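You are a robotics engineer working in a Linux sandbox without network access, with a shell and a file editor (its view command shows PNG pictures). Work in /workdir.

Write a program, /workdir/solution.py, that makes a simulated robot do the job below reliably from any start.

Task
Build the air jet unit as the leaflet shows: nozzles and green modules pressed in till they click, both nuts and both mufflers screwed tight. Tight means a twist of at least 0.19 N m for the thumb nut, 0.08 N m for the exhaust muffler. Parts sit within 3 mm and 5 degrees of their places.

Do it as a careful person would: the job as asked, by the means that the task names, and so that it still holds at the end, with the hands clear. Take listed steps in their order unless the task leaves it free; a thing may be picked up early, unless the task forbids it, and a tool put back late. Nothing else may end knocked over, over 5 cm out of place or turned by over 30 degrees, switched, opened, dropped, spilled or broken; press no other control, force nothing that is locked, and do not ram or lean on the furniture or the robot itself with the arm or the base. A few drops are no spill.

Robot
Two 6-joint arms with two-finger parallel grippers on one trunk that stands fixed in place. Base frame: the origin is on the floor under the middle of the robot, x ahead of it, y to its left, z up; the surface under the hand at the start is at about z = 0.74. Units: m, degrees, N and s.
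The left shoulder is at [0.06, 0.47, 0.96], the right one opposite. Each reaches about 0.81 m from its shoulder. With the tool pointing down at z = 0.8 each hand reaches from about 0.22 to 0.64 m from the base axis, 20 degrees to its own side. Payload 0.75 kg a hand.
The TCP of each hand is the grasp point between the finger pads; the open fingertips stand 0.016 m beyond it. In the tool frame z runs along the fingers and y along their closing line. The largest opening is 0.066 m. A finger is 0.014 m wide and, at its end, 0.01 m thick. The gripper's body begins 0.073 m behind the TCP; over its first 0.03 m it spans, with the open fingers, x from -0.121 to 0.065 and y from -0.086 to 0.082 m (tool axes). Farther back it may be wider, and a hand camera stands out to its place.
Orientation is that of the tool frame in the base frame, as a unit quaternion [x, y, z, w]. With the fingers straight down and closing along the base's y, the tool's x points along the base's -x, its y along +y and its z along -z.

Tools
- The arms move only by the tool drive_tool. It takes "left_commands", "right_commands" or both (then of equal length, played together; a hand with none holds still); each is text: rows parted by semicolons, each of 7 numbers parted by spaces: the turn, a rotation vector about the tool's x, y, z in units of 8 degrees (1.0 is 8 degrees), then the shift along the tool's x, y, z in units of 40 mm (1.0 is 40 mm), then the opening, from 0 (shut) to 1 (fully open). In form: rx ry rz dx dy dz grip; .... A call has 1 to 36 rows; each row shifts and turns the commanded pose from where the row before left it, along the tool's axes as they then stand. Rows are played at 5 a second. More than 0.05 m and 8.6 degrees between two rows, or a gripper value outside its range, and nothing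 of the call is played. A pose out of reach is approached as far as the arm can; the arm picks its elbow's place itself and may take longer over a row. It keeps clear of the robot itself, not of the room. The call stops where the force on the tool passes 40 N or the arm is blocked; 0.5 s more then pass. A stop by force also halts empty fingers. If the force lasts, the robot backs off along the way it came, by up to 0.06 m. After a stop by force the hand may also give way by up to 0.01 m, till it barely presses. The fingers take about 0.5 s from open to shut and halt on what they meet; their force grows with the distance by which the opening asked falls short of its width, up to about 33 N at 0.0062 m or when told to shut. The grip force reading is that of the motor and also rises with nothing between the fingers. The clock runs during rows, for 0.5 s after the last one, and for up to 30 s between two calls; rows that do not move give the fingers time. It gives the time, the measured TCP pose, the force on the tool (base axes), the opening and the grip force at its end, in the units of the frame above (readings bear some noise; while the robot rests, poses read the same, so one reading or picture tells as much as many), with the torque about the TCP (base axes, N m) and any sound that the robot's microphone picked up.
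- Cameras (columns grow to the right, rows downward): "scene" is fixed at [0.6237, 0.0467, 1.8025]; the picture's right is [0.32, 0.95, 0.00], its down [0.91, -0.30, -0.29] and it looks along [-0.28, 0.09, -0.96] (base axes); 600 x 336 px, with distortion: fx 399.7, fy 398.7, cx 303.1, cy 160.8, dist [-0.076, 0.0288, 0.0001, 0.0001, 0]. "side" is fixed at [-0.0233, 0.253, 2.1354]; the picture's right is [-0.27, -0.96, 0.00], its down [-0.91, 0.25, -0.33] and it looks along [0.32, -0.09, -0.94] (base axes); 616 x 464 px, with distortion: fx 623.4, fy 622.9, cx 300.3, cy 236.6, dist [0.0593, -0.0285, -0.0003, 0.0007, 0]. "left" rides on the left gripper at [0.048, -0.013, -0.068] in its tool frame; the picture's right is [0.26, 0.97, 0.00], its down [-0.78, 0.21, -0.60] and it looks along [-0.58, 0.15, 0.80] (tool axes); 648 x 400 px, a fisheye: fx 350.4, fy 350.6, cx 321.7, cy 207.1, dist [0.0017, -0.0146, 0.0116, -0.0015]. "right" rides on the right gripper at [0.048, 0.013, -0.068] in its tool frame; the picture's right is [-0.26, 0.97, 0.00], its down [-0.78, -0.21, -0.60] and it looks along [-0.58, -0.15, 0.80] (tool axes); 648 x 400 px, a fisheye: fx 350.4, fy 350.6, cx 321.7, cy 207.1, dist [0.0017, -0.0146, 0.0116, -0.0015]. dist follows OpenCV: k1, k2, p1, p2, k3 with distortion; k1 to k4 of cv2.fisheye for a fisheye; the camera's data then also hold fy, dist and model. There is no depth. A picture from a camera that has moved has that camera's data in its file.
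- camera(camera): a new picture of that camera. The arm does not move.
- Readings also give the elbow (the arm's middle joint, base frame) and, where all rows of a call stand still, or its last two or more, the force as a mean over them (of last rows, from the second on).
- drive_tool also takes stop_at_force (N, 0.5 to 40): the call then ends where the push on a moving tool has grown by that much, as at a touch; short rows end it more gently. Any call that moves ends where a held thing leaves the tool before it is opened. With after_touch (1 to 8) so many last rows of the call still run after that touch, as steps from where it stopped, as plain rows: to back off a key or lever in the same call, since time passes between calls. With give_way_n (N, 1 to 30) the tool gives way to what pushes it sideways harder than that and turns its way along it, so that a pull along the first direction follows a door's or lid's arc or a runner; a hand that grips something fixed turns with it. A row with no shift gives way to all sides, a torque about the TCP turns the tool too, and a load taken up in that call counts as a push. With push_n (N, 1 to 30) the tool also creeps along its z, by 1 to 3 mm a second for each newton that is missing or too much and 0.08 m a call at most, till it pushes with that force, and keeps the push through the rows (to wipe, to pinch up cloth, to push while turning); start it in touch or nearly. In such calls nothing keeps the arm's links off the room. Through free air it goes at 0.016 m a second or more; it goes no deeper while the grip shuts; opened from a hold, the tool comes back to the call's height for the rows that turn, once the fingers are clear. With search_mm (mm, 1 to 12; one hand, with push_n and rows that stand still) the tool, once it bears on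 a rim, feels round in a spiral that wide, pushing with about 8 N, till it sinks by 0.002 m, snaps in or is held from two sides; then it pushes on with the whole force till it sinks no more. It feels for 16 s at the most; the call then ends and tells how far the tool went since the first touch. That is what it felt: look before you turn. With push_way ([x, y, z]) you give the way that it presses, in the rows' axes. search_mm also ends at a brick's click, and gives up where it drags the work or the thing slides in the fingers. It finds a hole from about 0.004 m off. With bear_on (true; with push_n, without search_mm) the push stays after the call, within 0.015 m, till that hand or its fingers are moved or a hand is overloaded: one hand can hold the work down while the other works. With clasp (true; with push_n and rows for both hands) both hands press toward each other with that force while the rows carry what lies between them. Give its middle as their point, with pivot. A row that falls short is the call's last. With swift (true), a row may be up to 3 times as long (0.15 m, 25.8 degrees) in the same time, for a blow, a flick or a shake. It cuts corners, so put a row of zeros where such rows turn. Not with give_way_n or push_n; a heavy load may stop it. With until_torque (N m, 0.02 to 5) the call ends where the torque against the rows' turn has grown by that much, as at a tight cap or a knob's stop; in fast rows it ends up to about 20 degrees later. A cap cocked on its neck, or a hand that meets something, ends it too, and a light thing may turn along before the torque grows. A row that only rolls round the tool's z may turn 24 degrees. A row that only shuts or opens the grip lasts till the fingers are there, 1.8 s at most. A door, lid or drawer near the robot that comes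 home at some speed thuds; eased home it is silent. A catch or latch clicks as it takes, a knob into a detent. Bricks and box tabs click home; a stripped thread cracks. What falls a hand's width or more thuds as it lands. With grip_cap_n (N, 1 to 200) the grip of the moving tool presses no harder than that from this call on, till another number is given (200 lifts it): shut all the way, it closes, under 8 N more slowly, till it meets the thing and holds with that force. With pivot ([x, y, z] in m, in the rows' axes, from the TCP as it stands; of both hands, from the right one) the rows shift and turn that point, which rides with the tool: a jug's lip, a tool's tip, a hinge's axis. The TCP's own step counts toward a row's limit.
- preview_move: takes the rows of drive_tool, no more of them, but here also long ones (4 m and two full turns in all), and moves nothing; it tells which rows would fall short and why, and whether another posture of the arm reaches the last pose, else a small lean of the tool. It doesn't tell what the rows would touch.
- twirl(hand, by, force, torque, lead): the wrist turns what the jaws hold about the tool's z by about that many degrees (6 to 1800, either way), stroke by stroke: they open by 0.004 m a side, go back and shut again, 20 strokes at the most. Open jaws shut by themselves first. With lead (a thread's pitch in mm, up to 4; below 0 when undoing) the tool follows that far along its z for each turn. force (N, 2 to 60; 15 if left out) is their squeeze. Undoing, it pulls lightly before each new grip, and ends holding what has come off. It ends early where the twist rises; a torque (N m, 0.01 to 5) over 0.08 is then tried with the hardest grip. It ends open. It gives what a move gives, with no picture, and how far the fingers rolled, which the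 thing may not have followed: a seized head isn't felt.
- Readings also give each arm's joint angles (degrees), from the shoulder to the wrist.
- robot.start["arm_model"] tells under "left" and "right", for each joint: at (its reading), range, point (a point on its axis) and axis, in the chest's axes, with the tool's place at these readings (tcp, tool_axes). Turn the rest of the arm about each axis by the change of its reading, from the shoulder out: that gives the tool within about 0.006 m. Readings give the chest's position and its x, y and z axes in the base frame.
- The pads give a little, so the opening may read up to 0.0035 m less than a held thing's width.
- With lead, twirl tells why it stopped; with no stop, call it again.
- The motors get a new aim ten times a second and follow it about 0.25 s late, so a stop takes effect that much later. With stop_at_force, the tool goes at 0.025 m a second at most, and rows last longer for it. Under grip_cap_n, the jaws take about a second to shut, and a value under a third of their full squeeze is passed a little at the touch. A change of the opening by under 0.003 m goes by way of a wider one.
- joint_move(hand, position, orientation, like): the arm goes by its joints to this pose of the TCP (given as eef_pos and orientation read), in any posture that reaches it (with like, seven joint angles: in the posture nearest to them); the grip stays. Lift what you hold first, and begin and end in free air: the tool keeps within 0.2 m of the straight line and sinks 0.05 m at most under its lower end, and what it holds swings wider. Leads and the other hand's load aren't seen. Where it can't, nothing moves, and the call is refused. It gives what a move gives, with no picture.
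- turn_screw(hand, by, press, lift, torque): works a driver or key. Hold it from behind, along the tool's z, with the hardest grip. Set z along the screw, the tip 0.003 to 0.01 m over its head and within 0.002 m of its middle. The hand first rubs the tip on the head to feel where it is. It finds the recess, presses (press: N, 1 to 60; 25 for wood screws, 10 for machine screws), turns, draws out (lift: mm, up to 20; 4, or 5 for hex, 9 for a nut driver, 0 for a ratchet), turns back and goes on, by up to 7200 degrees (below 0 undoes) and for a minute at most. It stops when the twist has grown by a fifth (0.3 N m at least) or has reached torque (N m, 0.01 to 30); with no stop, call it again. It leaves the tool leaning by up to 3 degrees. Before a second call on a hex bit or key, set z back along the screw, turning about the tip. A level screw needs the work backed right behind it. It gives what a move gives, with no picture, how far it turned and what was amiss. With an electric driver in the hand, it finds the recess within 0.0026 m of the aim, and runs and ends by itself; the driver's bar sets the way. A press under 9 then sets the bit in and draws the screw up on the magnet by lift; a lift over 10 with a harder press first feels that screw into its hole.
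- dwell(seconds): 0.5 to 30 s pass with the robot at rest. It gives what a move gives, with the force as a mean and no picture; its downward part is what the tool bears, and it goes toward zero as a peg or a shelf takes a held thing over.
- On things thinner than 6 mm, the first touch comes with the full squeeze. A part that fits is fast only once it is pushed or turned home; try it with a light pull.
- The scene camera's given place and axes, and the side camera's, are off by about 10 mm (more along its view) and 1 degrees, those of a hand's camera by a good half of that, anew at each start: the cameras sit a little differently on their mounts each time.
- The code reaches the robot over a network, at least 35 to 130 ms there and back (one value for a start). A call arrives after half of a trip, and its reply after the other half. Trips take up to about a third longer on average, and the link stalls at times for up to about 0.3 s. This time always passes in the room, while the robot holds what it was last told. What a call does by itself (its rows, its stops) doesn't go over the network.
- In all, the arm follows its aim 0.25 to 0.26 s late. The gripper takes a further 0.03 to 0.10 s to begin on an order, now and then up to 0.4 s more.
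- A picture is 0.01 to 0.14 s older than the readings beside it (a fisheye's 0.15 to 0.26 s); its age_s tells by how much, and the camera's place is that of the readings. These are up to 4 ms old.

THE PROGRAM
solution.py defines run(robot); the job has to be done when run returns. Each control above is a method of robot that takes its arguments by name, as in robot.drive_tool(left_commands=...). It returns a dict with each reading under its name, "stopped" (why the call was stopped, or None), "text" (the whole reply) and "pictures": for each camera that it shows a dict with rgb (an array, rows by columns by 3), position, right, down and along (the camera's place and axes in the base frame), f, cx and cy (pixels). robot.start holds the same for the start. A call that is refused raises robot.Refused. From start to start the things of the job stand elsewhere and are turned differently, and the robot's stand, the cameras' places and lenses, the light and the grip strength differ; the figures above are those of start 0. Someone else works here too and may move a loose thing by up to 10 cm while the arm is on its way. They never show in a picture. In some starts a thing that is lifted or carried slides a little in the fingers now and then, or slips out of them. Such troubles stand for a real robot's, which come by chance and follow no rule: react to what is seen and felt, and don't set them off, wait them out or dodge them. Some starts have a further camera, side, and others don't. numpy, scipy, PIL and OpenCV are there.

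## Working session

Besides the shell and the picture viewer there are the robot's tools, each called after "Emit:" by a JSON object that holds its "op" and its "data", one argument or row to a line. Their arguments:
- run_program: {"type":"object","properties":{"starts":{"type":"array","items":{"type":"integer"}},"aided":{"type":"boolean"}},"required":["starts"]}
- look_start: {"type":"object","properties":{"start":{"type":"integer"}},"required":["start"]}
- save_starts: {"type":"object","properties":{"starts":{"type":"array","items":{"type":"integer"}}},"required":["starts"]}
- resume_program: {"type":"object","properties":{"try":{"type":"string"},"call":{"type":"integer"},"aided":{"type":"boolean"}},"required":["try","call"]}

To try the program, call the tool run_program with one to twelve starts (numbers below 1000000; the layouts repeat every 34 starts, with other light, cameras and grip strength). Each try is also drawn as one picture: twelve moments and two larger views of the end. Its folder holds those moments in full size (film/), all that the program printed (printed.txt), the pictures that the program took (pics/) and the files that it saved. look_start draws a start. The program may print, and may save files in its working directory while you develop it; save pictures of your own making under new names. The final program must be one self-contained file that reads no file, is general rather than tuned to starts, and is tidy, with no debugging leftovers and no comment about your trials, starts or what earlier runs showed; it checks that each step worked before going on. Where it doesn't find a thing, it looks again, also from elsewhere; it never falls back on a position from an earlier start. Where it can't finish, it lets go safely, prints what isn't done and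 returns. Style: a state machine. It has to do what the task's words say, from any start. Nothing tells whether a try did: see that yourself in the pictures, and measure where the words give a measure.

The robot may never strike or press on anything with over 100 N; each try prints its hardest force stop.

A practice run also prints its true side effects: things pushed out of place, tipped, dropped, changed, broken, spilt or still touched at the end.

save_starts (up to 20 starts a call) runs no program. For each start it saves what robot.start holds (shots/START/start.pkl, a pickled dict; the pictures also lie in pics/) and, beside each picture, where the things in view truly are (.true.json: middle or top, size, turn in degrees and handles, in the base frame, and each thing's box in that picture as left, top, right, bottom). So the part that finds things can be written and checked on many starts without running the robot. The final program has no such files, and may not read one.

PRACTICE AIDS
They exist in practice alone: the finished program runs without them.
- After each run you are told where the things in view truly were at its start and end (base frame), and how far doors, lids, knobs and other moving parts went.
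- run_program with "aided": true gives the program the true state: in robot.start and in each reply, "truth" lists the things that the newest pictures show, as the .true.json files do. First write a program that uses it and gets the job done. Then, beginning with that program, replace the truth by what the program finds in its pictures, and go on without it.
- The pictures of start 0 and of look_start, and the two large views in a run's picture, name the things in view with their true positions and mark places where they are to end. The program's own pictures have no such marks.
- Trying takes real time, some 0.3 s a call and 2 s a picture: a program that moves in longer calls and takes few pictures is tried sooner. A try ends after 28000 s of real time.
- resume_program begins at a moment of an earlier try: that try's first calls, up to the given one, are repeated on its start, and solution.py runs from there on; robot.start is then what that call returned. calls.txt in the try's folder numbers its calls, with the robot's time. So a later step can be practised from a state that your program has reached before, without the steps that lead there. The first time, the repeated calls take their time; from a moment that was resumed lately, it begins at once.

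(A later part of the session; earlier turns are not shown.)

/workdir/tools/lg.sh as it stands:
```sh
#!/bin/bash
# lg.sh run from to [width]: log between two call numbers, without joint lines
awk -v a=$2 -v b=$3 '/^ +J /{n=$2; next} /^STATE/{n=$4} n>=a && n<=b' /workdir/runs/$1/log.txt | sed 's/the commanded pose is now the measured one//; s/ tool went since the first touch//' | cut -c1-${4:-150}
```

Emit:
{"op": "run_program", "data": {
  "starts": [45,49,61,29,46,50,52,54,55,57,58,66]
}}

```text
start 45: the program ran to its end; ended at 1996 s after 1166 calls; force stops 0; side effects: none; picture: runs/022_start45/film.png
truly, at the start (base frame, m): valve manifold middle [0.47, 0.14, 0.773], turned 2.0 degrees; solenoid valve middle [0.421, 0.372, 0.756], turned -12.0 degrees; solenoid valve middle [0.568, 0.332, 0.756], turned 87.0 degrees; solenoid valve middle [0.466, 0.458, 0.756], turned 62.0 degrees; solenoid valve middle [0.667, 0.162, 0.756], turned 77.0 degrees; clamp bar middle [0.662, 0.36, 0.745], turned -73.0 degrees; driver module middle [0.353, 0.009, 0.764], turned -86.0 degrees; air nozzle middle [0.408, 0.013, 0.763], turned -176.0 degrees; driver module middle [0.356, -0.036, 0.764], turned -86.0 degrees; air nozzle middle [0.411, -0.033, 0.763], turned -176.0 degrees; driver module middle [0.359, -0.082, 0.764], turned -86.0 degrees; air nozzle middle [0.414, -0.079, 0.763], turned -176.0 degrees; driver module middle [0.362, -0.128, 0.764], turned -86.0 degrees; air nozzle middle [0.417, -0.125, 0.763], turned -176.0 degrees; thumb nut middle [0.547, -0.041, 0.748], turned -54.0 degrees; exhaust muffler middle [0.46, -0.007, 0.765], turned -176.0 degrees
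truly, at the end (base frame, m): valve manifold middle [0.47, 0.141, 0.773], turned 2.0 degrees; solenoid valve middle [0.408, 0.143, 0.777], turned 2.0 degrees; solenoid valve middle [0.491, 0.146, 0.777], turned 2.0 degrees; solenoid valve middle [0.449, 0.144, 0.777], turned 1.0 degrees; solenoid valve middle [0.533, 0.148, 0.777], turned 2.0 degrees; clamp bar middle [0.47, 0.158, 0.79], turned -178.0 degrees; driver module middle [0.41, 0.083, 0.78], turned -178.0 degrees; air nozzle middle [0.405, 0.199, 0.783], turned -163.0 degrees; driver module middle [0.452, 0.085, 0.78], turned -178.0 degrees; air nozzle middle [0.447, 0.201, 0.783], turned -147.0 degrees; driver module middle [0.494, 0.087, 0.78], turned 2.0 degrees; air nozzle middle [0.489, 0.202, 0.783], turned -88.0 degrees; driver module middle [0.536, 0.088, 0.78], turned -178.0 degrees; air nozzle middle [0.531, 0.204, 0.782], turned -43.0 degrees; thumb nut middle [0.365, 0.153, 0.803], turned -49.0 degrees; exhaust muffler middle [0.356, 0.09, 0.781], turned 168.0 degrees
SETBACK call 383 review the bar is not down in its seat
END calls 1166 t 1996.2 pics 180 left 0

start 49: the program ran to its end; ended at 1906 s after 1124 calls; force stops 0; side effects: none; picture: runs/022_start49/film.png
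truly, at the start (base frame, m): valve manifold middle [0.464, 0.151, 0.773], turned -80.0 degrees; solenoid valve middle [0.376, 0.528, 0.756], turned -111.0 degrees; solenoid valve middle [0.653, 0.132, 0.756], turned -17.0 degrees; solenoid valve middle [0.623, 0.021, 0.756], turned 56.0 degrees; solenoid valve middle [0.539, 0.351, 0.756], turned 94.0 degrees; clamp bar middle [0.522, 0.462, 0.745], turned 5.0 degrees; driver module middle [0.36, -0.087, 0.764], turned -68.0 degrees; air nozzle middle [0.411, -0.066, 0.763], turned -158.0 degrees; driver module middle [0.378, -0.13, 0.764], turned -68.0 degrees; air nozzle middle [0.429, -0.109, 0.763], turned -158.0 degrees; driver module middle [0.395, -0.172, 0.764], turned -68.0 degrees; air nozzle middle [0.446, -0.151, 0.763], turned -158.0 degrees; driver module middle [0.413, -0.215, 0.764], turned -68.0 degrees; air nozzle middle [0.464, -0.194, 0.763], turned -158.0 degrees; thumb nut middle [0.601, 0.21, 0.748], turned 83.0 degrees; exhaust muffler middle [0.466, -0.068, 0.765], turned -158.0 degrees
truly, at the end (base frame, m): valve manifold middle [0.461, 0.153, 0.773], turned -81.0 degrees; solenoid valve middle [0.456, 0.215, 0.777], turned -81.0 degrees; solenoid valve middle [0.469, 0.133, 0.777], turned -81.0 degrees; solenoid valve middle [0.476, 0.091, 0.777], turned -81.0 degrees; solenoid valve middle [0.462, 0.174, 0.777], turned -81.0 degrees; clamp bar middle [0.477, 0.155, 0.79], turned -81.0 degrees; driver module middle [0.398, 0.206, 0.78], turned -81.0 degrees; air nozzle middle [0.511, 0.224, 0.783], turned -172.0 degrees; driver module middle [0.404, 0.165, 0.78], turned -82.0 degrees; air nozzle middle [0.517, 0.183, 0.782], turned 159.0 degrees; driver module middle [0.41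, 0.123, 0.78], turned -81.0 degrees; air nozzle middle [0.524, 0.141, 0.783], turned 159.0 degrees; driver module middle [0.417, 0.082, 0.78], turned 99.0 degrees; air nozzle middle [0.531, 0.1, 0.783], turned -126.0 degrees; thumb nut middle [0.461, 0.259, 0.803], turned 89.0 degrees; exhaust muffler middle [0.397, 0.26, 0.781], turned -125.0 degrees
SETBACK call 402 approach the bar is not where it was
END calls 1124 t 1905.6 pics 194 left 0

start 61: the program ran to its end; ended at 813 s after 472 calls; force stops 0; side effects: none; picture: runs/022_start61/film.png
truly, at the start (base frame, m): valve manifold middle [0.515, 0.173, 0.773], turned -177.0 degrees; solenoid valve middle [0.715, 0.439, 0.756], turned 162.0 degrees; solenoid valve middle [0.417, 0.615, 0.756], turned 26.0 degrees; solenoid valve middle [0.395, 0.524, 0.756], turned 117.0 degrees; solenoid valve middle [0.429, 0.32, 0.756], turned -111.0 degrees; clamp bar middle [0.578, 0.388, 0.745], turned -110.0 degrees; driver module middle [0.437, 0.047, 0.764], turned -92.0 degrees; air nozzle middle [0.492, 0.045, 0.763], turned 178.0 degrees; driver module middle [0.435, 0.001, 0.764], turned -92.0 degrees; air nozzle middle [0.49, -0.001, 0.763], turned 178.0 degrees; driver module middle [0.434, -0.045, 0.764], turned -92.0 degrees; air nozzle middle [0.489, -0.047, 0.763], turned 178.0 degrees; driver module middle [0.432, -0.091, 0.764], turned -92.0 degrees; air nozzle middle [0.487, -0.093, 0.763], turned 178.0 degrees; thumb nut middle [0.612, 0.044, 0.748], turned 87.0 degrees; exhaust muffler middle [0.541, 0.021, 0.765], turned 178.0 degrees
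truly, at the end (base frame, m): valve manifold middle [0.515, 0.173, 0.773], turned -177.0 degrees; solenoid valve middle [0.452, 0.166, 0.777], turned -178.0 degrees; solenoid valve middle [0.537, 0.17, 0.777], turned -179.0 degrees; solenoid valve middle [0.578, 0.172, 0.777], turned -177.0 degrees; solenoid valve middle [0.495, 0.168, 0.777], turned -177.0 degrees; clamp bar middle [0.516, 0.156, 0.79], turned -177.0 degrees; driver module middle [0.438, 0.047, 0.764], turned -92.0 degrees; air nozzle middle [0.581, 0.115, 0.783], turned -129.0 degrees; driver module middle [0.436, 0.001, 0.764], turned -92.0 degrees; air nozzle middle [0.539, 0.114, 0.783], turned -178.0 degrees; driver module middle [0.434, -0.045, 0.764], turned -92.0 degrees; air nozzle middle [0.497, 0.112, 0.782], turned -178.0 degrees; driver module middle [0.433, -0.091, 0.764], turned -92.0 degrees; air nozzle middle [0.455, 0.11, 0.783], turned -118.0 degrees; thumb nut middle [0.612, 0.044, 0.748], turned 87.0 degrees; exhaust muffler middle [0.542, 0.02, 0.765], turned 178.0 degrees
SETBACK call 461 make_room no hand can take a nut
SETBACK call 462 make_room no hand can take a nut
SETBACK call 463 make_room no hand can take a nut
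SETBACK call 464 make_room no hand can take a nut
SETBACK call 465 make_room no hand can take a nut
SETBACK call 466 make_room no hand can take a nut
SETBACK call 467 make_room no hand can take a nut
SETBACK call 468 make_room no hand can take a nut
SETBACK call 469 make_room no hand can take a nut
Stopped, since no hand can take a nut. Not done: fit nut, run down nut, tighten nut, tighten nut, tighten nut, fit module, fit module, fit module, fit module, fit muffler, fit muffler, tighten muffler, tighten muffler.
END calls 472 t 812.5 pics 99 left 13

start 29: the program ran to its end; ended at 901 s after 497 calls; force stops 0; side effects: none; picture: runs/022_start29/film.png
truly, at the start (base frame, m): valve manifold middle [0.465, 0.146, 0.773], turned -82.0 degrees; solenoid valve middle [0.366, 0.394, 0.756], turned -151.0 degrees; solenoid valve middle [0.508, 0.391, 0.756], turned -62.0 degrees; solenoid valve middle [0.447, 0.511, 0.756], turned -75.0 degrees; solenoid valve middle [0.693, 0.318, 0.756], turned 18.0 degrees; clamp bar middle [0.585, 0.172, 0.745], turned -89.0 degrees; driver module middle [0.49, -0.049, 0.764], turned -122.0 degrees; air nozzle middle [0.536, -0.078, 0.763], turned 148.0 degrees; driver module middle [0.465, -0.088, 0.764], turned -122.0 degrees; air nozzle middle [0.512, -0.117, 0.763], turned 148.0 degrees; driver module middle [0.44, -0.127, 0.764], turned -122.0 degrees; air nozzle middle [0.487, -0.156, 0.763], turned 148.0 degrees; driver module middle [0.416, -0.166, 0.764], turned -122.0 degrees; air nozzle middle [0.462, -0.195, 0.763], turned 148.0 degrees; thumb nut middle [0.64, 0.062, 0.748], turned -95.0 degrees; exhaust muffler middle [0.566, -0.124, 0.765], turned 148.0 degrees
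truly, at the end (base frame, m): valve manifold middle [0.465, 0.146, 0.773], turned -82.0 degrees; solenoid valve middle [0.46, 0.208, 0.777], turned -82.0 degrees; solenoid valve middle [0.472, 0.126, 0.777], turned -82.0 degrees; solenoid valve middle [0.466, 0.167, 0.777], turned -82.0 degrees; solenoid valve middle [0.478, 0.084, 0.777], turned -82.0 degrees; clamp bar middle [0.481, 0.147, 0.79], turned -82.0 degrees; driver module middle [0.49, -0.049, 0.764], turned -122.0 degrees; air nozzle middle [0.515, 0.216, 0.783], turned 171.0 degrees; driver module middle [0.465, -0.088, 0.764], turned -122.0 degrees; air nozzle middle [0.521, 0.175, 0.783], turned 157.0 degrees; driver module middle [0.441, -0.126, 0.764], turned -122.0 degrees; air nozzle middle [0.527, 0.133, 0.782], turned 158.0 degrees; driver module middle [0.416, -0.165, 0.764], turned -122.0 degrees; air nozzle middle [0.533, 0.092, 0.783], turned -156.0 degrees; thumb nut middle [0.721, 0.087, 0.748], turned -94.0 degrees; exhaust muffler middle [0.566, -0.124, 0.765], turned 148.0 degrees
SETBACK call 473 grip the fingers did not get the nut
SETBACK call 487 make_room no hand can take a nut
SETBACK call 488 make_room no hand can take a nut
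SETBACK call 489 make_room no hand can take a nut
SETBACK call 490 make_room no hand can take a nut
SETBACK call 491 make_room no hand can take a nut
SETBACK call 492 make_room no hand can take a nut
SETBACK call 493 make_room no hand can take a nut
SETBACK call 494 make_room no hand can take a nut
Stopped, since no hand can take a nut. Not done: fit nut, run down nut, tighten nut, tighten nut, tighten nut, fit module, fit module, fit module, fit module, fit muffler, fit muffler, tighten muffler, tighten muffler.
END calls 497 t 900.7 pics 107 left 13

start 46: the program ran to its end; ended at 995 s after 495 calls; force stops 0; side effects: none; picture: runs/022_start46/film.png
truly, at the start (base frame, m): valve manifold middle [0.414, 0.16, 0.773], turned -90.0 degrees; solenoid valve middle [0.569, 0.12, 0.756], turned 177.0 degrees; solenoid valve middle [0.365, 0.385, 0.756], turned -86.0 degrees; solenoid valve middle [0.61, 0.311, 0.756], turned -1.0 degrees; solenoid valve middle [0.467, 0.386, 0.756], turned 16.0 degrees; clamp bar middle [0.617, 0.048, 0.745], turned 88.0 degrees; driver module middle [0.318, -0.036, 0.764], turned -82.0 degrees; air nozzle middle [0.372, -0.028, 0.763], turned -172.0 degrees; driver module middle [0.324, -0.082, 0.764], turned -82.0 degrees; air nozzle middle [0.379, -0.074, 0.763], turned -172.0 degrees; driver module middle [0.331, -0.127, 0.764], turned -82.0 degrees; air nozzle middle [0.386, -0.119, 0.763], turned -172.0 degrees; driver module middle [0.338, -0.173, 0.764], turned -82.0 degrees; air nozzle middle [0.392, -0.165, 0.763], turned -172.0 degrees; thumb nut middle [0.62, 0.208, 0.748], turned 56.0 degrees; exhaust muffler middle [0.425, -0.044, 0.765], turned -172.0 degrees
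truly, at the end (base frame, m): valve manifold middle [0.414, 0.16, 0.773], turned -90.0 degrees; solenoid valve middle [0.418, 0.097, 0.777], turned -90.0 degrees; solenoid valve middle [0.419, 0.222, 0.777], turned -90.0 degrees; solenoid valve middle [0.418, 0.139, 0.777], turned -90.0 degrees; solenoid valve middle [0.419, 0.18, 0.777], turned -90.0 degrees; clamp bar middle [0.678, 0.022, 0.745], turned 91.0 degrees; driver module middle [0.318, -0.037, 0.764], turned -82.0 degrees; air nozzle middle [0.474, 0.223, 0.783], turned -121.0 degrees; driver module middle [0.324, -0.082, 0.764], turned -82.0 degrees; air nozzle middle [0.474, 0.18, 0.783], turned -175.0 degrees; driver module middle [0.33, -0.128, 0.764], turned -82.0 degrees; air nozzle middle [0.474, 0.139, 0.783], turned 45.0 degrees; driver module middle [0.337, -0.173, 0.764], turned -82.0 degrees; air nozzle middle [0.474, 0.097, 0.783], turned 119.0 degrees; thumb nut middle [0.62, 0.208, 0.748], turned 56.0 degrees; exhaust muffler middle [0.425, -0.045, 0.765], turned -172.0 degrees
SETBACK call 56 calibrate the pictures of the manifold and the tray disagree
SETBACK call 109 calibrate the pictures of the manifold and the tray disagree
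SETBACK call 485 make_room no hand can take a bar
SETBACK call 486 make_room no hand can take a bar
SETBACK call 487 make_room no hand can take a bar
SETBACK call 488 make_room no hand can take a bar
SETBACK call 489 make_room no hand can take a bar
SETBACK call 490 make_room no hand can take a bar
SETBACK call 491 make_room no hand can take a bar
SETBACK call 492 make_room no hand can take a bar
Stopped, since no hand can take a bar. Not done: fit bar, fit nut, fit nut, run down nut, tighten nut, tighten nut, tighten nut, fit module, fit module, fit module, fit module, fit muffler, fit muffler, tighten muffler, tighten muffler.
END calls 495 t 994.8 pics 114 left 15

start 50: the program ran to its end; ended at 1816 s after 987 calls; force stops 0; side effects: none; picture: runs/022_start50/film.png
truly, at the start (base frame, m): valve manifold middle [0.346, 0.166, 0.773], turned -74.0 degrees; solenoid valve middle [0.528, 0.427, 0.756], turned 22.0 degrees; solenoid valve middle [0.439, 0.365, 0.756], turned 44.0 degrees; solenoid valve middle [0.513, 0.02, 0.756], turned -47.0 degrees; solenoid valve middle [0.332, 0.426, 0.756], turned -105.0 degrees; clamp bar middle [0.461, 0.529, 0.745], turned 175.0 degrees; driver module middle [0.282, -0.11, 0.764], turned -60.0 degrees; air nozzle middle [0.33, -0.083, 0.763], turned -150.0 degrees; driver module middle [0.305, -0.15, 0.764], turned -60.0 degrees; air nozzle middle [0.353, -0.123, 0.763], turned -150.0 degrees; driver module middle [0.328, -0.19, 0.764], turned -60.0 degrees; air nozzle middle [0.375, -0.163, 0.763], turned -150.0 degrees; driver module middle [0.35, -0.23, 0.764], turned -60.0 degrees; air nozzle middle [0.398, -0.203, 0.763], turned -150.0 degrees; thumb nut middle [0.519, 0.252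, 0.748], turned 115.0 degrees; exhaust muffler middle [0.384, -0.078, 0.765], turned -150.0 degrees
truly, at the end (base frame, m): valve manifold middle [0.346, 0.166, 0.773], turned -74.0 degrees; solenoid valve middle [0.356, 0.146, 0.777], turned -74.0 degrees; solenoid valve middle [0.344, 0.187, 0.777], turned -73.0 degrees; solenoid valve middle [0.367, 0.106, 0.777], turned -75.0 degrees; solenoid valve middle [0.333, 0.227, 0.777], turned -74.0 degrees; clamp bar middle [0.362, 0.17, 0.79], turned 106.0 degrees; driver module middle [0.276, 0.211, 0.78], turned -74.0 degrees; air nozzle middle [0.386, 0.243, 0.782], turned -119.0 degrees; driver module middle [0.287, 0.171, 0.78], turned -74.0 degrees; air nozzle middle [0.398, 0.202, 0.783], turned -179.0 degrees; driver module middle [0.298, 0.13, 0.78], turned -74.0 degrees; air nozzle middle [0.409, 0.162, 0.782], turned 150.0 degrees; driver module middle [0.311, 0.09, 0.78], turned 106.0 degrees; air nozzle middle [0.421, 0.121, 0.782], turned -89.0 degrees; thumb nut middle [0.332, 0.271, 0.803], turned -93.0 degrees; exhaust muffler middle [0.269, 0.264, 0.781], turned -73.0 degrees
SETBACK call 351 lift the valve has left the fingers
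END calls 987 t 1816.0 pics 190 left 0

start 52: the program ran to its end; ended at 2776 s after 1451 calls; force stops 0; side effects: jet nut1 on the floor; picture: runs/022_start52/film.png
truly, at the start (base frame, m): valve manifold middle [0.408, 0.15, 0.773], turned -89.0 degrees; solenoid valve middle [0.542, 0.329, 0.756], turned -23.0 degrees; solenoid valve middle [0.497, 0.473, 0.756], turned -124.0 degrees; solenoid valve middle [0.545, 0.11, 0.756], turned 85.0 degrees; solenoid valve middle [0.647, 0.296, 0.756], turned 141.0 degrees; clamp bar middle [0.634, 0.134, 0.745], turned 73.0 degrees; driver module middle [0.407, -0.027, 0.764], turned -91.0 degrees; air nozzle middle [0.462, -0.027, 0.763], turned 179.0 degrees; driver module middle [0.406, -0.073, 0.764], turned -91.0 degrees; air nozzle middle [0.461, -0.073, 0.763], turned 179.0 degrees; driver module middle [0.406, -0.119, 0.764], turned -91.0 degrees; air nozzle middle [0.461, -0.119, 0.763], turned 179.0 degrees; driver module middle [0.405, -0.165, 0.764], turned -91.0 degrees; air nozzle middle [0.46, -0.165, 0.763], turned 179.0 degrees; thumb nut middle [0.573, -0.024, 0.748], turned -1.0 degrees; exhaust muffler middle [0.511, -0.051, 0.765], turned 179.0 degrees
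truly, at the end (base frame, m): valve manifold middle [0.406, 0.151, 0.773], turned -88.0 degrees; solenoid valve middle [0.41, 0.172, 0.777], turned -88.0 degrees; solenoid valve middle [0.408, 0.214, 0.777], turned -88.0 degrees; solenoid valve middle [0.41, 0.13, 0.777], turned -87.0 degrees; solenoid valve middle [0.412, 0.088, 0.777], turned -88.0 degrees; clamp bar middle [0.423, 0.152, 0.79], turned 92.0 degrees; driver module middle [0.405, -0.028, 0.764], turned -90.0 degrees; air nozzle middle [0.464, 0.215, 0.783], turned -118.0 degrees; driver module middle [0.405, -0.074, 0.764], turned -90.0 degrees; air nozzle middle [0.466, 0.173, 0.783], turned 77.0 degrees; driver module middle [0.405, -0.12, 0.764], turned -90.0 degrees; air nozzle middle [0.467, 0.131, 0.783], turned 77.0 degrees; driver module middle [0.405, -0.166, 0.764], turned -90.0 degrees; air nozzle middle [0.468, 0.09, 0.783], turned 137.0 degrees; thumb nut middle [0.419, 0.256, 0.808], turned -179.0 degrees; exhaust muffler middle [0.51, -0.051, 0.765], turned 180.0 degrees
SETBACK call 126 click the nozzle did not go into its seat
SETBACK call 466 lift the nut has left the fingers
SETBACK call 517 retrieve the nut was not found
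SETBACK call 662 retrieve the nut was not found
SETBACK call 764 retrieve the nut was not found
SETBACK call 862 retrieve the nut was not found
SETBACK call 956 retrieve the nut was not found
SETBACK call 1057 retrieve the nut was not found
SETBACK call 1155 retrieve the nut was not found
SETBACK call 1252 retrieve the nut was not found
SETBACK call 1349 retrieve the nut was not found
SETBACK call 1448 retrieve the nut was not found
Stopped, since the nut was not found. Not done: fit nut, run down nut, tighten nut, tighten nut, tighten nut, fit module, fit module, fit module, fit module, fit muffler, fit muffler, tighten muffler, tighten muffler.
END calls 1451 t 2776.0 pics 352 left 13

start 54: the program ran to its end; ended at 1661 s after 971 calls; force stops 0; side effects: none; picture: runs/022_start54/film.png
truly, at the start (base frame, m): valve manifold middle [0.345, 0.143, 0.773], turned 86.0 degrees; solenoid valve middle [0.413, 0.533, 0.756], turned 21.0 degrees; solenoid valve middle [0.308, 0.363, 0.756], turned 150.0 degrees; solenoid valve middle [0.389, 0.35, 0.756], turned -40.0 degrees; solenoid valve middle [0.465, 0.464, 0.756], turned -1.0 degrees; clamp bar middle [0.523, 0.249, 0.745], turned -78.0 degrees; driver module middle [0.34, -0.043, 0.764], turned -93.0 degrees; air nozzle middle [0.395, -0.046, 0.763], turned 177.0 degrees; driver module middle [0.338, -0.089, 0.764], turned -93.0 degrees; air nozzle middle [0.393, -0.092, 0.763], turned 177.0 degrees; driver module middle [0.335, -0.135, 0.764], turned -93.0 degrees; air nozzle middle [0.39, -0.138, 0.763], turned 177.0 degrees; driver module middle [0.333, -0.181, 0.764], turned -93.0 degrees; air nozzle middle [0.388, -0.184, 0.763], turned 177.0 degrees; thumb nut middle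 [0.596, 0.236, 0.748], turned 69.0 degrees; exhaust muffler middle [0.444, -0.072, 0.765], turned 177.0 degrees
truly, at the end (base frame, m): valve manifold middle [0.345, 0.143, 0.773], turned 86.0 degrees; solenoid valve middle [0.343, 0.164, 0.777], turned 87.0 degrees; solenoid valve middle [0.338, 0.08, 0.777], turned 86.0 degrees; solenoid valve middle [0.34, 0.122, 0.777], turned 86.0 degrees; solenoid valve middle [0.346, 0.206, 0.777], turned 86.0 degrees; clamp bar middle [0.33, 0.143, 0.79], turned -94.0 degrees; driver module middle [0.397, 0.077, 0.78], turned -94.0 degrees; air nozzle middle [0.282, 0.084, 0.783], turned 115.0 degrees; driver module middle [0.4, 0.118, 0.78], turned -94.0 degrees; air nozzle middle [0.284, 0.126, 0.782], turned 131.0 degrees; driver module middle [0.402, 0.16, 0.78], turned -94.0 degrees; air nozzle middle [0.287, 0.168, 0.782], turned 131.0 degrees; driver module middle [0.405, 0.202, 0.78], turned -94.0 degrees; air nozzle middle [0.29, 0.21, 0.783], turned -168.0 degrees; thumb nut middle [0.323, 0.039, 0.803], turned 52.0 degrees; exhaust muffler middle [0.385, 0.024, 0.781], turned -168.0 degrees
END calls 971 t 1661.4 pics 175 left 0

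start 55: the program ran to its end; ended at 1647 s after 938 calls; force stops 0; side effects: none; picture: runs/022_start55/film.png
truly, at the start (base frame, m): valve manifold middle [0.398, 0.196, 0.773], turned -95.0 degrees; solenoid valve middle [0.398, 0.409, 0.756], turned -62.0 degrees; solenoid valve middle [0.502, 0.535, 0.756], turned -132.0 degrees; solenoid valve middle [0.596, 0.297, 0.756], turned 114.0 degrees; solenoid valve middle [0.599, 0.42, 0.756], turned -36.0 degrees; clamp bar middle [0.569, 0.122, 0.745], turned -113.0 degrees; driver module middle [0.346, 0.007, 0.764], turned -94.0 degrees; air nozzle middle [0.401, 0.003, 0.763], turned 176.0 degrees; driver module middle [0.343, -0.039, 0.764], turned -94.0 degrees; air nozzle middle [0.398, -0.043, 0.763], turned 176.0 degrees; driver module middle [0.34, -0.085, 0.764], turned -94.0 degrees; air nozzle middle [0.395, -0.089, 0.763], turned 176.0 degrees; driver module middle [0.336, -0.131, 0.764], turned -94.0 degrees; air nozzle middle [0.391, -0.135, 0.763], turned 176.0 degrees; thumb nut middle [0.44, -0.222, 0.748], turned -18.0 degrees; exhaust muffler middle [0.449, -0.024, 0.765], turned 176.0 degrees
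truly, at the end (base frame, m): valve manifold middle [0.397, 0.196, 0.773], turned -95.0 degrees; solenoid valve middle [0.407, 0.258, 0.777], turned -95.0 degrees; solenoid valve middle [0.403, 0.217, 0.777], turned -95.0 degrees; solenoid valve middle [0.396, 0.133, 0.777], turned -96.0 degrees; solenoid valve middle [0.4, 0.175, 0.777], turned -97.0 degrees; clamp bar middle [0.414, 0.194, 0.79], turned -95.0 degrees; driver module middle [0.349, 0.264, 0.78], turned -95.0 degrees; air nozzle middle [0.463, 0.254, 0.783], turned -110.0 degrees; driver module middle [0.345, 0.222, 0.78], turned -95.0 degrees; air nozzle middle [0.459, 0.212, 0.783], turned 145.0 degrees; driver module middle [0.341, 0.18, 0.78], turned -95.0 degrees; air nozzle middle [0.455, 0.17, 0.783], turned 40.0 degrees; driver module middle [0.337, 0.138, 0.78], turned 85.0 degrees; air nozzle middle [0.452, 0.128, 0.783], turned 103.0 degrees; thumb nut middle [0.423, 0.299, 0.803], turned -109.0 degrees; exhaust muffler middle [0.361, 0.316, 0.781], turned -111.0 degrees
SETBACK call 442 set_down the nut has left the fingers
SETBACK call 493 set_down the nut did not stay where it was put
END calls 938 t 1647.2 pics 185 left 0

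start 57: the program ran to its end; ended at 1818 s after 1084 calls; force stops 0; side effects: none; picture: runs/022_start57/film.png
truly, at the start (base frame, m): valve manifold middle [0.378, 0.141, 0.773], turned -86.0 degrees; solenoid valve middle [0.313, 0.482, 0.756], turned -134.0 degrees; solenoid valve middle [0.516, 0.445, 0.756], turned 21.0 degrees; solenoid valve middle [0.533, 0.316, 0.756], turned 33.0 degrees; solenoid valve middle [0.444, 0.401, 0.756], turned 24.0 degrees; clamp bar middle [0.616, 0.029, 0.745], turned -71.0 degrees; driver module middle [0.384, -0.086, 0.764], turned -92.0 degrees; air nozzle middle [0.439, -0.088, 0.763], turned 178.0 degrees; driver module middle [0.382, -0.132, 0.764], turned -92.0 degrees; air nozzle middle [0.437, -0.134, 0.763], turned 178.0 degrees; driver module middle [0.381, -0.178, 0.764], turned -92.0 degrees; air nozzle middle [0.436, -0.18, 0.763], turned 178.0 degrees; driver module middle [0.379, -0.224, 0.764], turned -92.0 degrees; air nozzle middle [0.434, -0.226, 0.763], turned 178.0 degrees; thumb nut middle [0.635, 0.317, 0.748], turned 63.0 degrees; exhaust muffler middle [0.488, -0.113, 0.765], turned 178.0 degrees
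truly, at the end (base frame, m): valve manifold middle [0.377, 0.14, 0.773], turned -86.0 degrees; solenoid valve middle [0.377, 0.203, 0.777], turned -86.0 degrees; solenoid valve middle [0.383, 0.12, 0.777], turned -85.0 degrees; solenoid valve middle [0.386, 0.078, 0.777], turned -86.0 degrees; solenoid valve middle [0.38, 0.162, 0.777], turned -86.0 degrees; clamp bar middle [0.393, 0.141, 0.79], turned 94.0 degrees; driver module middle [0.318, 0.199, 0.78], turned -86.0 degrees; air nozzle middle [0.432, 0.208, 0.783], turned -177.0 degrees; driver module middle [0.321, 0.157, 0.78], turned -86.0 degrees; air nozzle middle [0.435, 0.166, 0.783], turned 154.0 degrees; driver module middle [0.324, 0.115, 0.78], turned -86.0 degrees; air nozzle middle [0.439, 0.124, 0.783], turned 153.0 degrees; driver module middle [0.328, 0.073, 0.78], turned -86.0 degrees; air nozzle middle [0.442, 0.082, 0.783], turned -146.0 degrees; thumb nut middle [0.385, 0.246, 0.803], turned 51.0 degrees; exhaust muffler middle [0.322, 0.252, 0.781], turned -137.0 degrees
SETBACK call 386 lift the bar has left the fingers
SETBACK call 551 lift the nut has left the fingers
END calls 1084 t 1818.2 pics 206 left 0

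start 58: the program ran to its end; ended at 1738 s after 1026 calls; force stops 0; side effects: none; picture: runs/022_start58/film.png
truly, at the start (base frame, m): valve manifold middle [0.317, 0.168, 0.773], turned -83.0 degrees; solenoid valve middle [0.487, 0.415, 0.756], turned -2.0 degrees; solenoid valve middle [0.42, 0.453, 0.756], turned 33.0 degrees; solenoid valve middle [0.321, 0.567, 0.756], turned 110.0 degrees; solenoid valve middle [0.386, 0.363, 0.756], turned -38.0 degrees; clamp bar middle [0.55, 0.147, 0.745], turned -78.0 degrees; driver module middle [0.331, -0.118, 0.764], turned -59.0 degrees; air nozzle middle [0.378, -0.089, 0.763], turned -149.0 degrees; driver module middle [0.355, -0.157, 0.764], turned -59.0 degrees; air nozzle middle [0.402, -0.129, 0.763], turned -149.0 degrees; driver module middle [0.379, -0.197, 0.764], turned -59.0 degrees; air nozzle middle [0.426, -0.168, 0.763], turned -149.0 degrees; driver module middle [0.403, -0.236, 0.764], turned -59.0 degrees; air nozzle middle [0.45, -0.207, 0.763], turned -149.0 degrees; thumb nut middle [0.471, 0.266, 0.748], turned 99.0 degrees; exhaust muffler middle [0.432, -0.083, 0.765], turned -149.0 degrees
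truly, at the end (base frame, m): valve manifold middle [0.317, 0.168, 0.773], turned -83.0 degrees; solenoid valve middle [0.329, 0.106, 0.777], turned -83.0 degrees; solenoid valve middle [0.324, 0.147, 0.777], turned -83.0 degrees; solenoid valve middle [0.313, 0.23, 0.777], turned -83.0 degrees; solenoid valve middle [0.318, 0.189, 0.777], turned -83.0 degrees; clamp bar middle [0.333, 0.17, 0.79], turned -83.0 degrees; driver module middle [0.254, 0.223, 0.78], turned -83.0 degrees; air nozzle middle [0.368, 0.238, 0.782], turned -174.0 degrees; driver module middle [0.26, 0.182, 0.78], turned -83.0 degrees; air nozzle middle [0.373, 0.196, 0.782], turned 156.0 degrees; driver module middle [0.265, 0.14, 0.78], turned -83.0 degrees; air nozzle middle [0.379, 0.155, 0.783], turned 157.0 degrees; driver module middle [0.271, 0.098, 0.78], turned 97.0 degrees; air nozzle middle [0.384, 0.113, 0.782], turned -113.0 degrees; thumb nut middle [0.319, 0.274, 0.803], turned 79.0 degrees; exhaust muffler middle [0.255, 0.277, 0.781], turned -62.0 degrees
SETBACK call 407 approach the nut is not where it was
END calls 1026 t 1737.5 pics 183 left 0

start 66: the program ran to its end; ended at 1940 s after 1165 calls; force stops 0; side effects: none; picture: runs/022_start66/film.png
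truly, at the start (base frame, m): valve manifold middle [0.457, 0.185, 0.773], turned -99.0 degrees; solenoid valve middle [0.617, 0.303, 0.756], turned -55.0 degrees; solenoid valve middle [0.552, 0.49, 0.756], turned 98.0 degrees; solenoid valve middle [0.536, 0.378, 0.756], turned -76.0 degrees; solenoid valve middle [0.385, 0.456, 0.756], turned 45.0 degrees; clamp bar middle [0.628, 0.099, 0.745], turned -91.0 degrees; driver module middle [0.388, -0.014, 0.764], turned -96.0 degrees; air nozzle middle [0.443, -0.02, 0.763], turned 174.0 degrees; driver module middle [0.383, -0.06, 0.764], turned -96.0 degrees; air nozzle middle [0.438, -0.066, 0.763], turned 174.0 degrees; driver module middle [0.378, -0.106, 0.764], turned -96.0 degrees; air nozzle middle [0.433, -0.112, 0.763], turned 174.0 degrees; driver module middle [0.373, -0.151, 0.764], turned -96.0 degrees; air nozzle middle [0.428, -0.157, 0.763], turned 174.0 degrees; thumb nut middle [0.613, -0.076, 0.748], turned 48.0 degrees; exhaust muffler middle [0.49, -0.048, 0.765], turned 174.0 degrees
truly, at the end (base frame, m): valve manifold middle [0.454, 0.187, 0.773], turned -98.0 degrees; solenoid valve middle [0.45, 0.123, 0.777], turned -97.0 degrees; solenoid valve middle [0.455, 0.165, 0.777], turned -97.0 degrees; solenoid valve middle [0.461, 0.207, 0.777], turned -98.0 degrees; solenoid valve middle [0.466, 0.248, 0.777], turned -98.0 degrees; clamp bar middle [0.47, 0.185, 0.79], turned -97.0 degrees; driver module middle [0.408, 0.256, 0.78], turned -98.0 degrees; air nozzle middle [0.522, 0.241, 0.783], turned -143.0 degrees; driver module middle [0.403, 0.215, 0.78], turned -98.0 degrees; air nozzle middle [0.516, 0.199, 0.782], turned 141.0 degrees; driver module middle [0.397, 0.173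, 0.78], turned -98.0 degrees; air nozzle middle [0.511, 0.158, 0.783], turned 140.0 degrees; driver module middle [0.392, 0.131, 0.78], turned -97.0 degrees; air nozzle middle [0.505, 0.116, 0.782], turned -156.0 degrees; thumb nut middle [0.484, 0.288, 0.803], turned 85.0 degrees; exhaust muffler middle [0.423, 0.308, 0.781], turned -127.0 degrees
SETBACK call 101 click the nozzle did not go into its seat
SETBACK call 524 sink_bar the bar did not go onto its studs
SETBACK call 646 approach the nut is not where it was
END calls 1165 t 1939.9 pics 218 left 0
```

```bash
cd /workdir; tools/lg.sh 022_start29 455 487 170 | grep -v "   fallen" | head -60;  echo; tools/lg.sh 022_start46 425 485 170 | grep -v "   fallen" | awk '/fit bar/{f=1} f' | head -70
```

```text
   settled 3 [-0.42 -0.7   0.28] [-0.09 -0.04  0.36]
   pic 100 call 457 left
   obs manifold 0.64 295 [-0.46  0.1  -0.03] [ 0.02  0.11 -0.14]
   load nut 0.94 68 [-0.17  0.01  0.76] [-0.22  0.28 -0.1 ] 
   aligned [-0.45 -0.78 -0.07 -0.1  -0.21  0.22]
STATE sink call 457 t 771.2 fit nut
   lower 10.07 11.1 [ 0.4 -0.6  2.9]
   lower 5.57 10.97 [-3.1  1.5 11.3]
   STOP left [-1.3  0.   3.5] the left: [-0.0037, 0.001, -0.0062] | stopped in row 3 (left hand): it sank and bears again, or is held from two sides; 
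   pressed 7 5.11
   lower 2.8 4.89 [-1.8  1.3  6.8]
   pic 101 call 463 left
   obs manifold 0.62 288 [-0.46 -0.22  0.23] [0.   0.08 0.01]
   load nut 0.88 67 [-0.43  0.05  0.59] [ 0.06  1.14 -0.18] 
   sunk [ 0.07 -0.06  5.07 -0.18 -1.37  0.23]
STATE start_thread call 463 t 784.3 fit nut
STATE release call 464 t 788.1 fit nut
STATE review call 466 t 791.1 fit nut
   pic 102 call 467 left
   obs manifold 0.85 853 [ 1.    0.08 -0.28] [ 0.04 -0.08  0.1 ]
   part nut 0.94 90 [-0.38 -0.51 -0.64] [0.58 0.47 0.39]
STATE choose call 467 t 791.1 fit nut
   pick 2.83 left tilt 42.0 across 26 [635.62  70.06 761.57]
STATE approach call 467 t 791.1 fit nut
   pic 103 call 470 left
   obs nut 0.88 92 [-1.13 -0.58 -0.1 ] [-0.    0.03  1.22]
STATE grip call 470 t 800.8 fit nut
   settled 1 [-0.45  0.18 -1.27] [ 0.1  -0.02 -0.26]
   shut 0.1 25.8 [-3.2  2.9  2.5]
SETBACK call 473 grip the fingers did not get the nut
STATE recover call 473 t 805.1 fit nut
STATE retrieve call 475 t 809.3 fit nut
   pic 104 call 478 left
   pic 105 call 481 left
   pic 106 call 484 left
   pic 107 call 487 left
found fallen nut [723.47  90.28 756.05] 180.0
STATE choose call 487 t 831.7 fit nut
   pick inf left tilt 0.0 across 26 [723.47  90.28 735.05]
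STATE make_room call 487 t 831.7 fit nut
SETBACK call 487 make_room no hand can take a nut
STATE recover call 487 t 831.7 fit nut

STATE choose call 475 t 915.2 fit bar
   pick inf left tilt 0.0 across 18 [617.2   50.59 760.  ]
STATE rake call 475 t 915.2 fit bar
   pic 113 call 478 left
   obs bar 0.92 98 [ 0.79  0.26 -1.4 ] [-0.04  0.15 -0.  ]
   settled 0 [-0.64 -0.84 -1.33] [-0.28 -0.1   0.05]
STATE search call 482 t 938.5 fit bar
   pic 114 call 485 left
   sighted bar 0.99 0.68 0.02 90.0
   sighted bar 0.59 0.68 0.14 90.0
   obs bar 0.0 0 [-0.  0. -0.] [0. 0. 0.]
   obs bar 0.99 205 [ 4.04  0.03 -1.63] [0.05 0.16 0.86]
   obs bar 0.22 107 [ 2.56 -3.1  -1.67] [0.1  0.16 0.84]
   obs bar 0.99 205 [ 4.04  0.03 -1.63] [0.05 0.16 0.86]
found bar [679.61  22.88] 90.85
STATE choose call 485 t 942.3 fit bar
   pick inf left tilt 0.0 across 18 [679.61  22.88 760.  ]
STATE make_room call 485 t 942.3 fit bar
SETBACK call 485 make_room no hand can take a bar
STATE recover call 485 t 942.3 fit bar
```

```bash
cd /workdir; grep -h "HULL" runs/019_*/log.txt; for x in "52 452 467" "55 428 443" "57 376 387" "57 538 552" "50 342 352"; do set -- $x; echo == $x; tools/lg.sh 022_start$1 $2 $3 170 | grep -E "pick|shut|settled|SETBACK|load|STOP|obs|drop" | tail -9; done
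```

```text
HULL 0.1:17.5(-1) 46:- 52:- 58:- 64:- 70:- -30.2:18.6(1) -35.8:18.5(1) -41.8:18.3(0) -47.8:24.8(0) -53.5:72.4(-0) -57.7:82.6(6)
HULL 0.9:17.9(0) 46:- 52:- 58:- 64:- 70:- -30.3:18.2(1) -36.2:18.3(0) -42.3:17.6(1) -48.3:24.9(3) -53.8:63.4(1) -59.1:74.8(-1)
== 52 452 467
   obs manifold 0.72 370 [-0.02  0.23  0.15] [-0.   -0.03  0.07]
   load bar 0.95 81 [-0.63  0.15 -1.84] [-0.06  1.68  0.35] 
   obs manifold 0.76 473 [-0.33  0.07 -0.24] [ 0.04 -0.13 -0.14]
   pick 0.41 left tilt 6.0 across 26 [344.08 -66.28 761.64]
   obs nut 0.98 94 [ 0.46 -0.46 -2.16] [0.18 0.08 0.82]
   settled 2 [-0.49  0.57 -1.06] [-0.29  0.45 -0.05]
   shut 25.0 22.5 [-2.3  5.8  1.9]
SETBACK call 466 lift the nut has left the fingers
== 55 428 443
   obs manifold 0.85 776 [ 0.83 -1.28  0.03] [-0.17 -0.1   0.09]
   pick 2.25 right tilt 30.0 across 26 [ 571.16 -138.33  762.36]
   obs nut 0.97 100 [-0.85  1.11 -1.4 ] [-0.07  0.13  2.05]
   settled 1 [ 0.24 -0.59 -0.48] [0.31 0.2  0.22]
   shut 24.8 28.9 [ 0.1  0.5 -0.5]
   load nut 0.9 69 [ 0.01 -0.12  0.18] [-0.05 -0.02  0.02] 
   drop 1.99 [280.   0. 740.] False
   STOP right [ 1.  -0.2  1. ] heard: thud | stopped in row 9 (right hand): the held thing left the tool; 
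SETBACK call 442 set_down the nut has left the fingers
== 57 376 387
   obs bar 0.91 204 [-7.71 -2.88 -1.84] [ 0.11  0.1  -3.81]
   obs bar 0.93 199 [ 1.18  2.25 -1.78] [ 0.12  0.09 -0.15]
   obs bar 0.25 97 [ 3.47 -1.91 -0.94] [ 0.09  0.07 -0.17]
   obs bar 0.93 199 [ 1.18  2.25 -1.78] [ 0.12  0.09 -0.15]
   pick 2.13 left tilt 42.0 across 18 [592.    12.44 760.57]
   obs bar 0.98 149 [-0.68  0.12  0.52] [0.08 0.05 0.04]
   settled 0 [ 0.02 -0.14 -1.  ] [-0.2  -0.13 -0.01]
   shut 17.0 27.4 [-6.8  4.7  2. ]
SETBACK call 386 lift the bar has left the fingers
== 57 538 552
   settled 1 [ 0.87  0.78 -0.31] [ 0.2  -0.08 -0.1 ]
   obs nut 0.97 91 [ 0.02  0.11 -0.53] [0.02 0.07 0.1 ]
   pick 0.1 left tilt 0.0 across 26 [560.14 318.55 761.  ]
   obs nut 0.95 91 [-0.48  0.29 -0.56] [0.03 0.08 0.03]
   settled 0 [-0.79  0.45 -0.96] [-0.21 -0.05  0.17]
   shut 24.5 27.4 [-4.   1.   0.6]
   STOP left [-0.5 -0.2  0.5] stopped in row 8 (left hand): the held thing left the tool; 
SETBACK call 551 lift the nut has left the fingers
== 50 342 352
   obs valve 0.66 115 [-0.82 -1.4   1.73] [-0.17 -0.09 -0.08]
   settled 2 [ 0.02 -0.11 -0.96] [-0.07 -0.24 -0.19]
   shut 22.9 28.2 [-2.9  5.3 -0.1]
SETBACK call 351 lift the valve has left the fingers
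```

```bash
cd /workdir; ls; wc -l src/*; ls runs | tail -20
```

```text
__pycache__
build.py
exp.py
pics
probe.py
runs
shots
solution.py
src
start0
tools
v
      0 src/__pycache__
     40 src/_dev.py
    153 src/a_geom.py
    225 src/b_vision.py
     75 src/c_kin.py
     56 src/d_hand.py
     57 src/e_parts.py
     88 src/f_world.py
    200 src/g_arm.py
     75 src/h_sight.py
      5 src/head.txt
    136 src/i_find.py
     91 src/i_lost.py
    250 src/j_plan.py
    264 src/k_bench.py
    588 src/l_job.py
   2303 total
020_start23
020_start32
021_start24
021_start25
021_start26
021_start27
021_start28
021_start30
022_start29
022_start45
022_start46
022_start49
022_start50
022_start52
022_start54
022_start55
022_start57
022_start58
022_start61
022_start66wc: src/__pycache__: Is a directory
```

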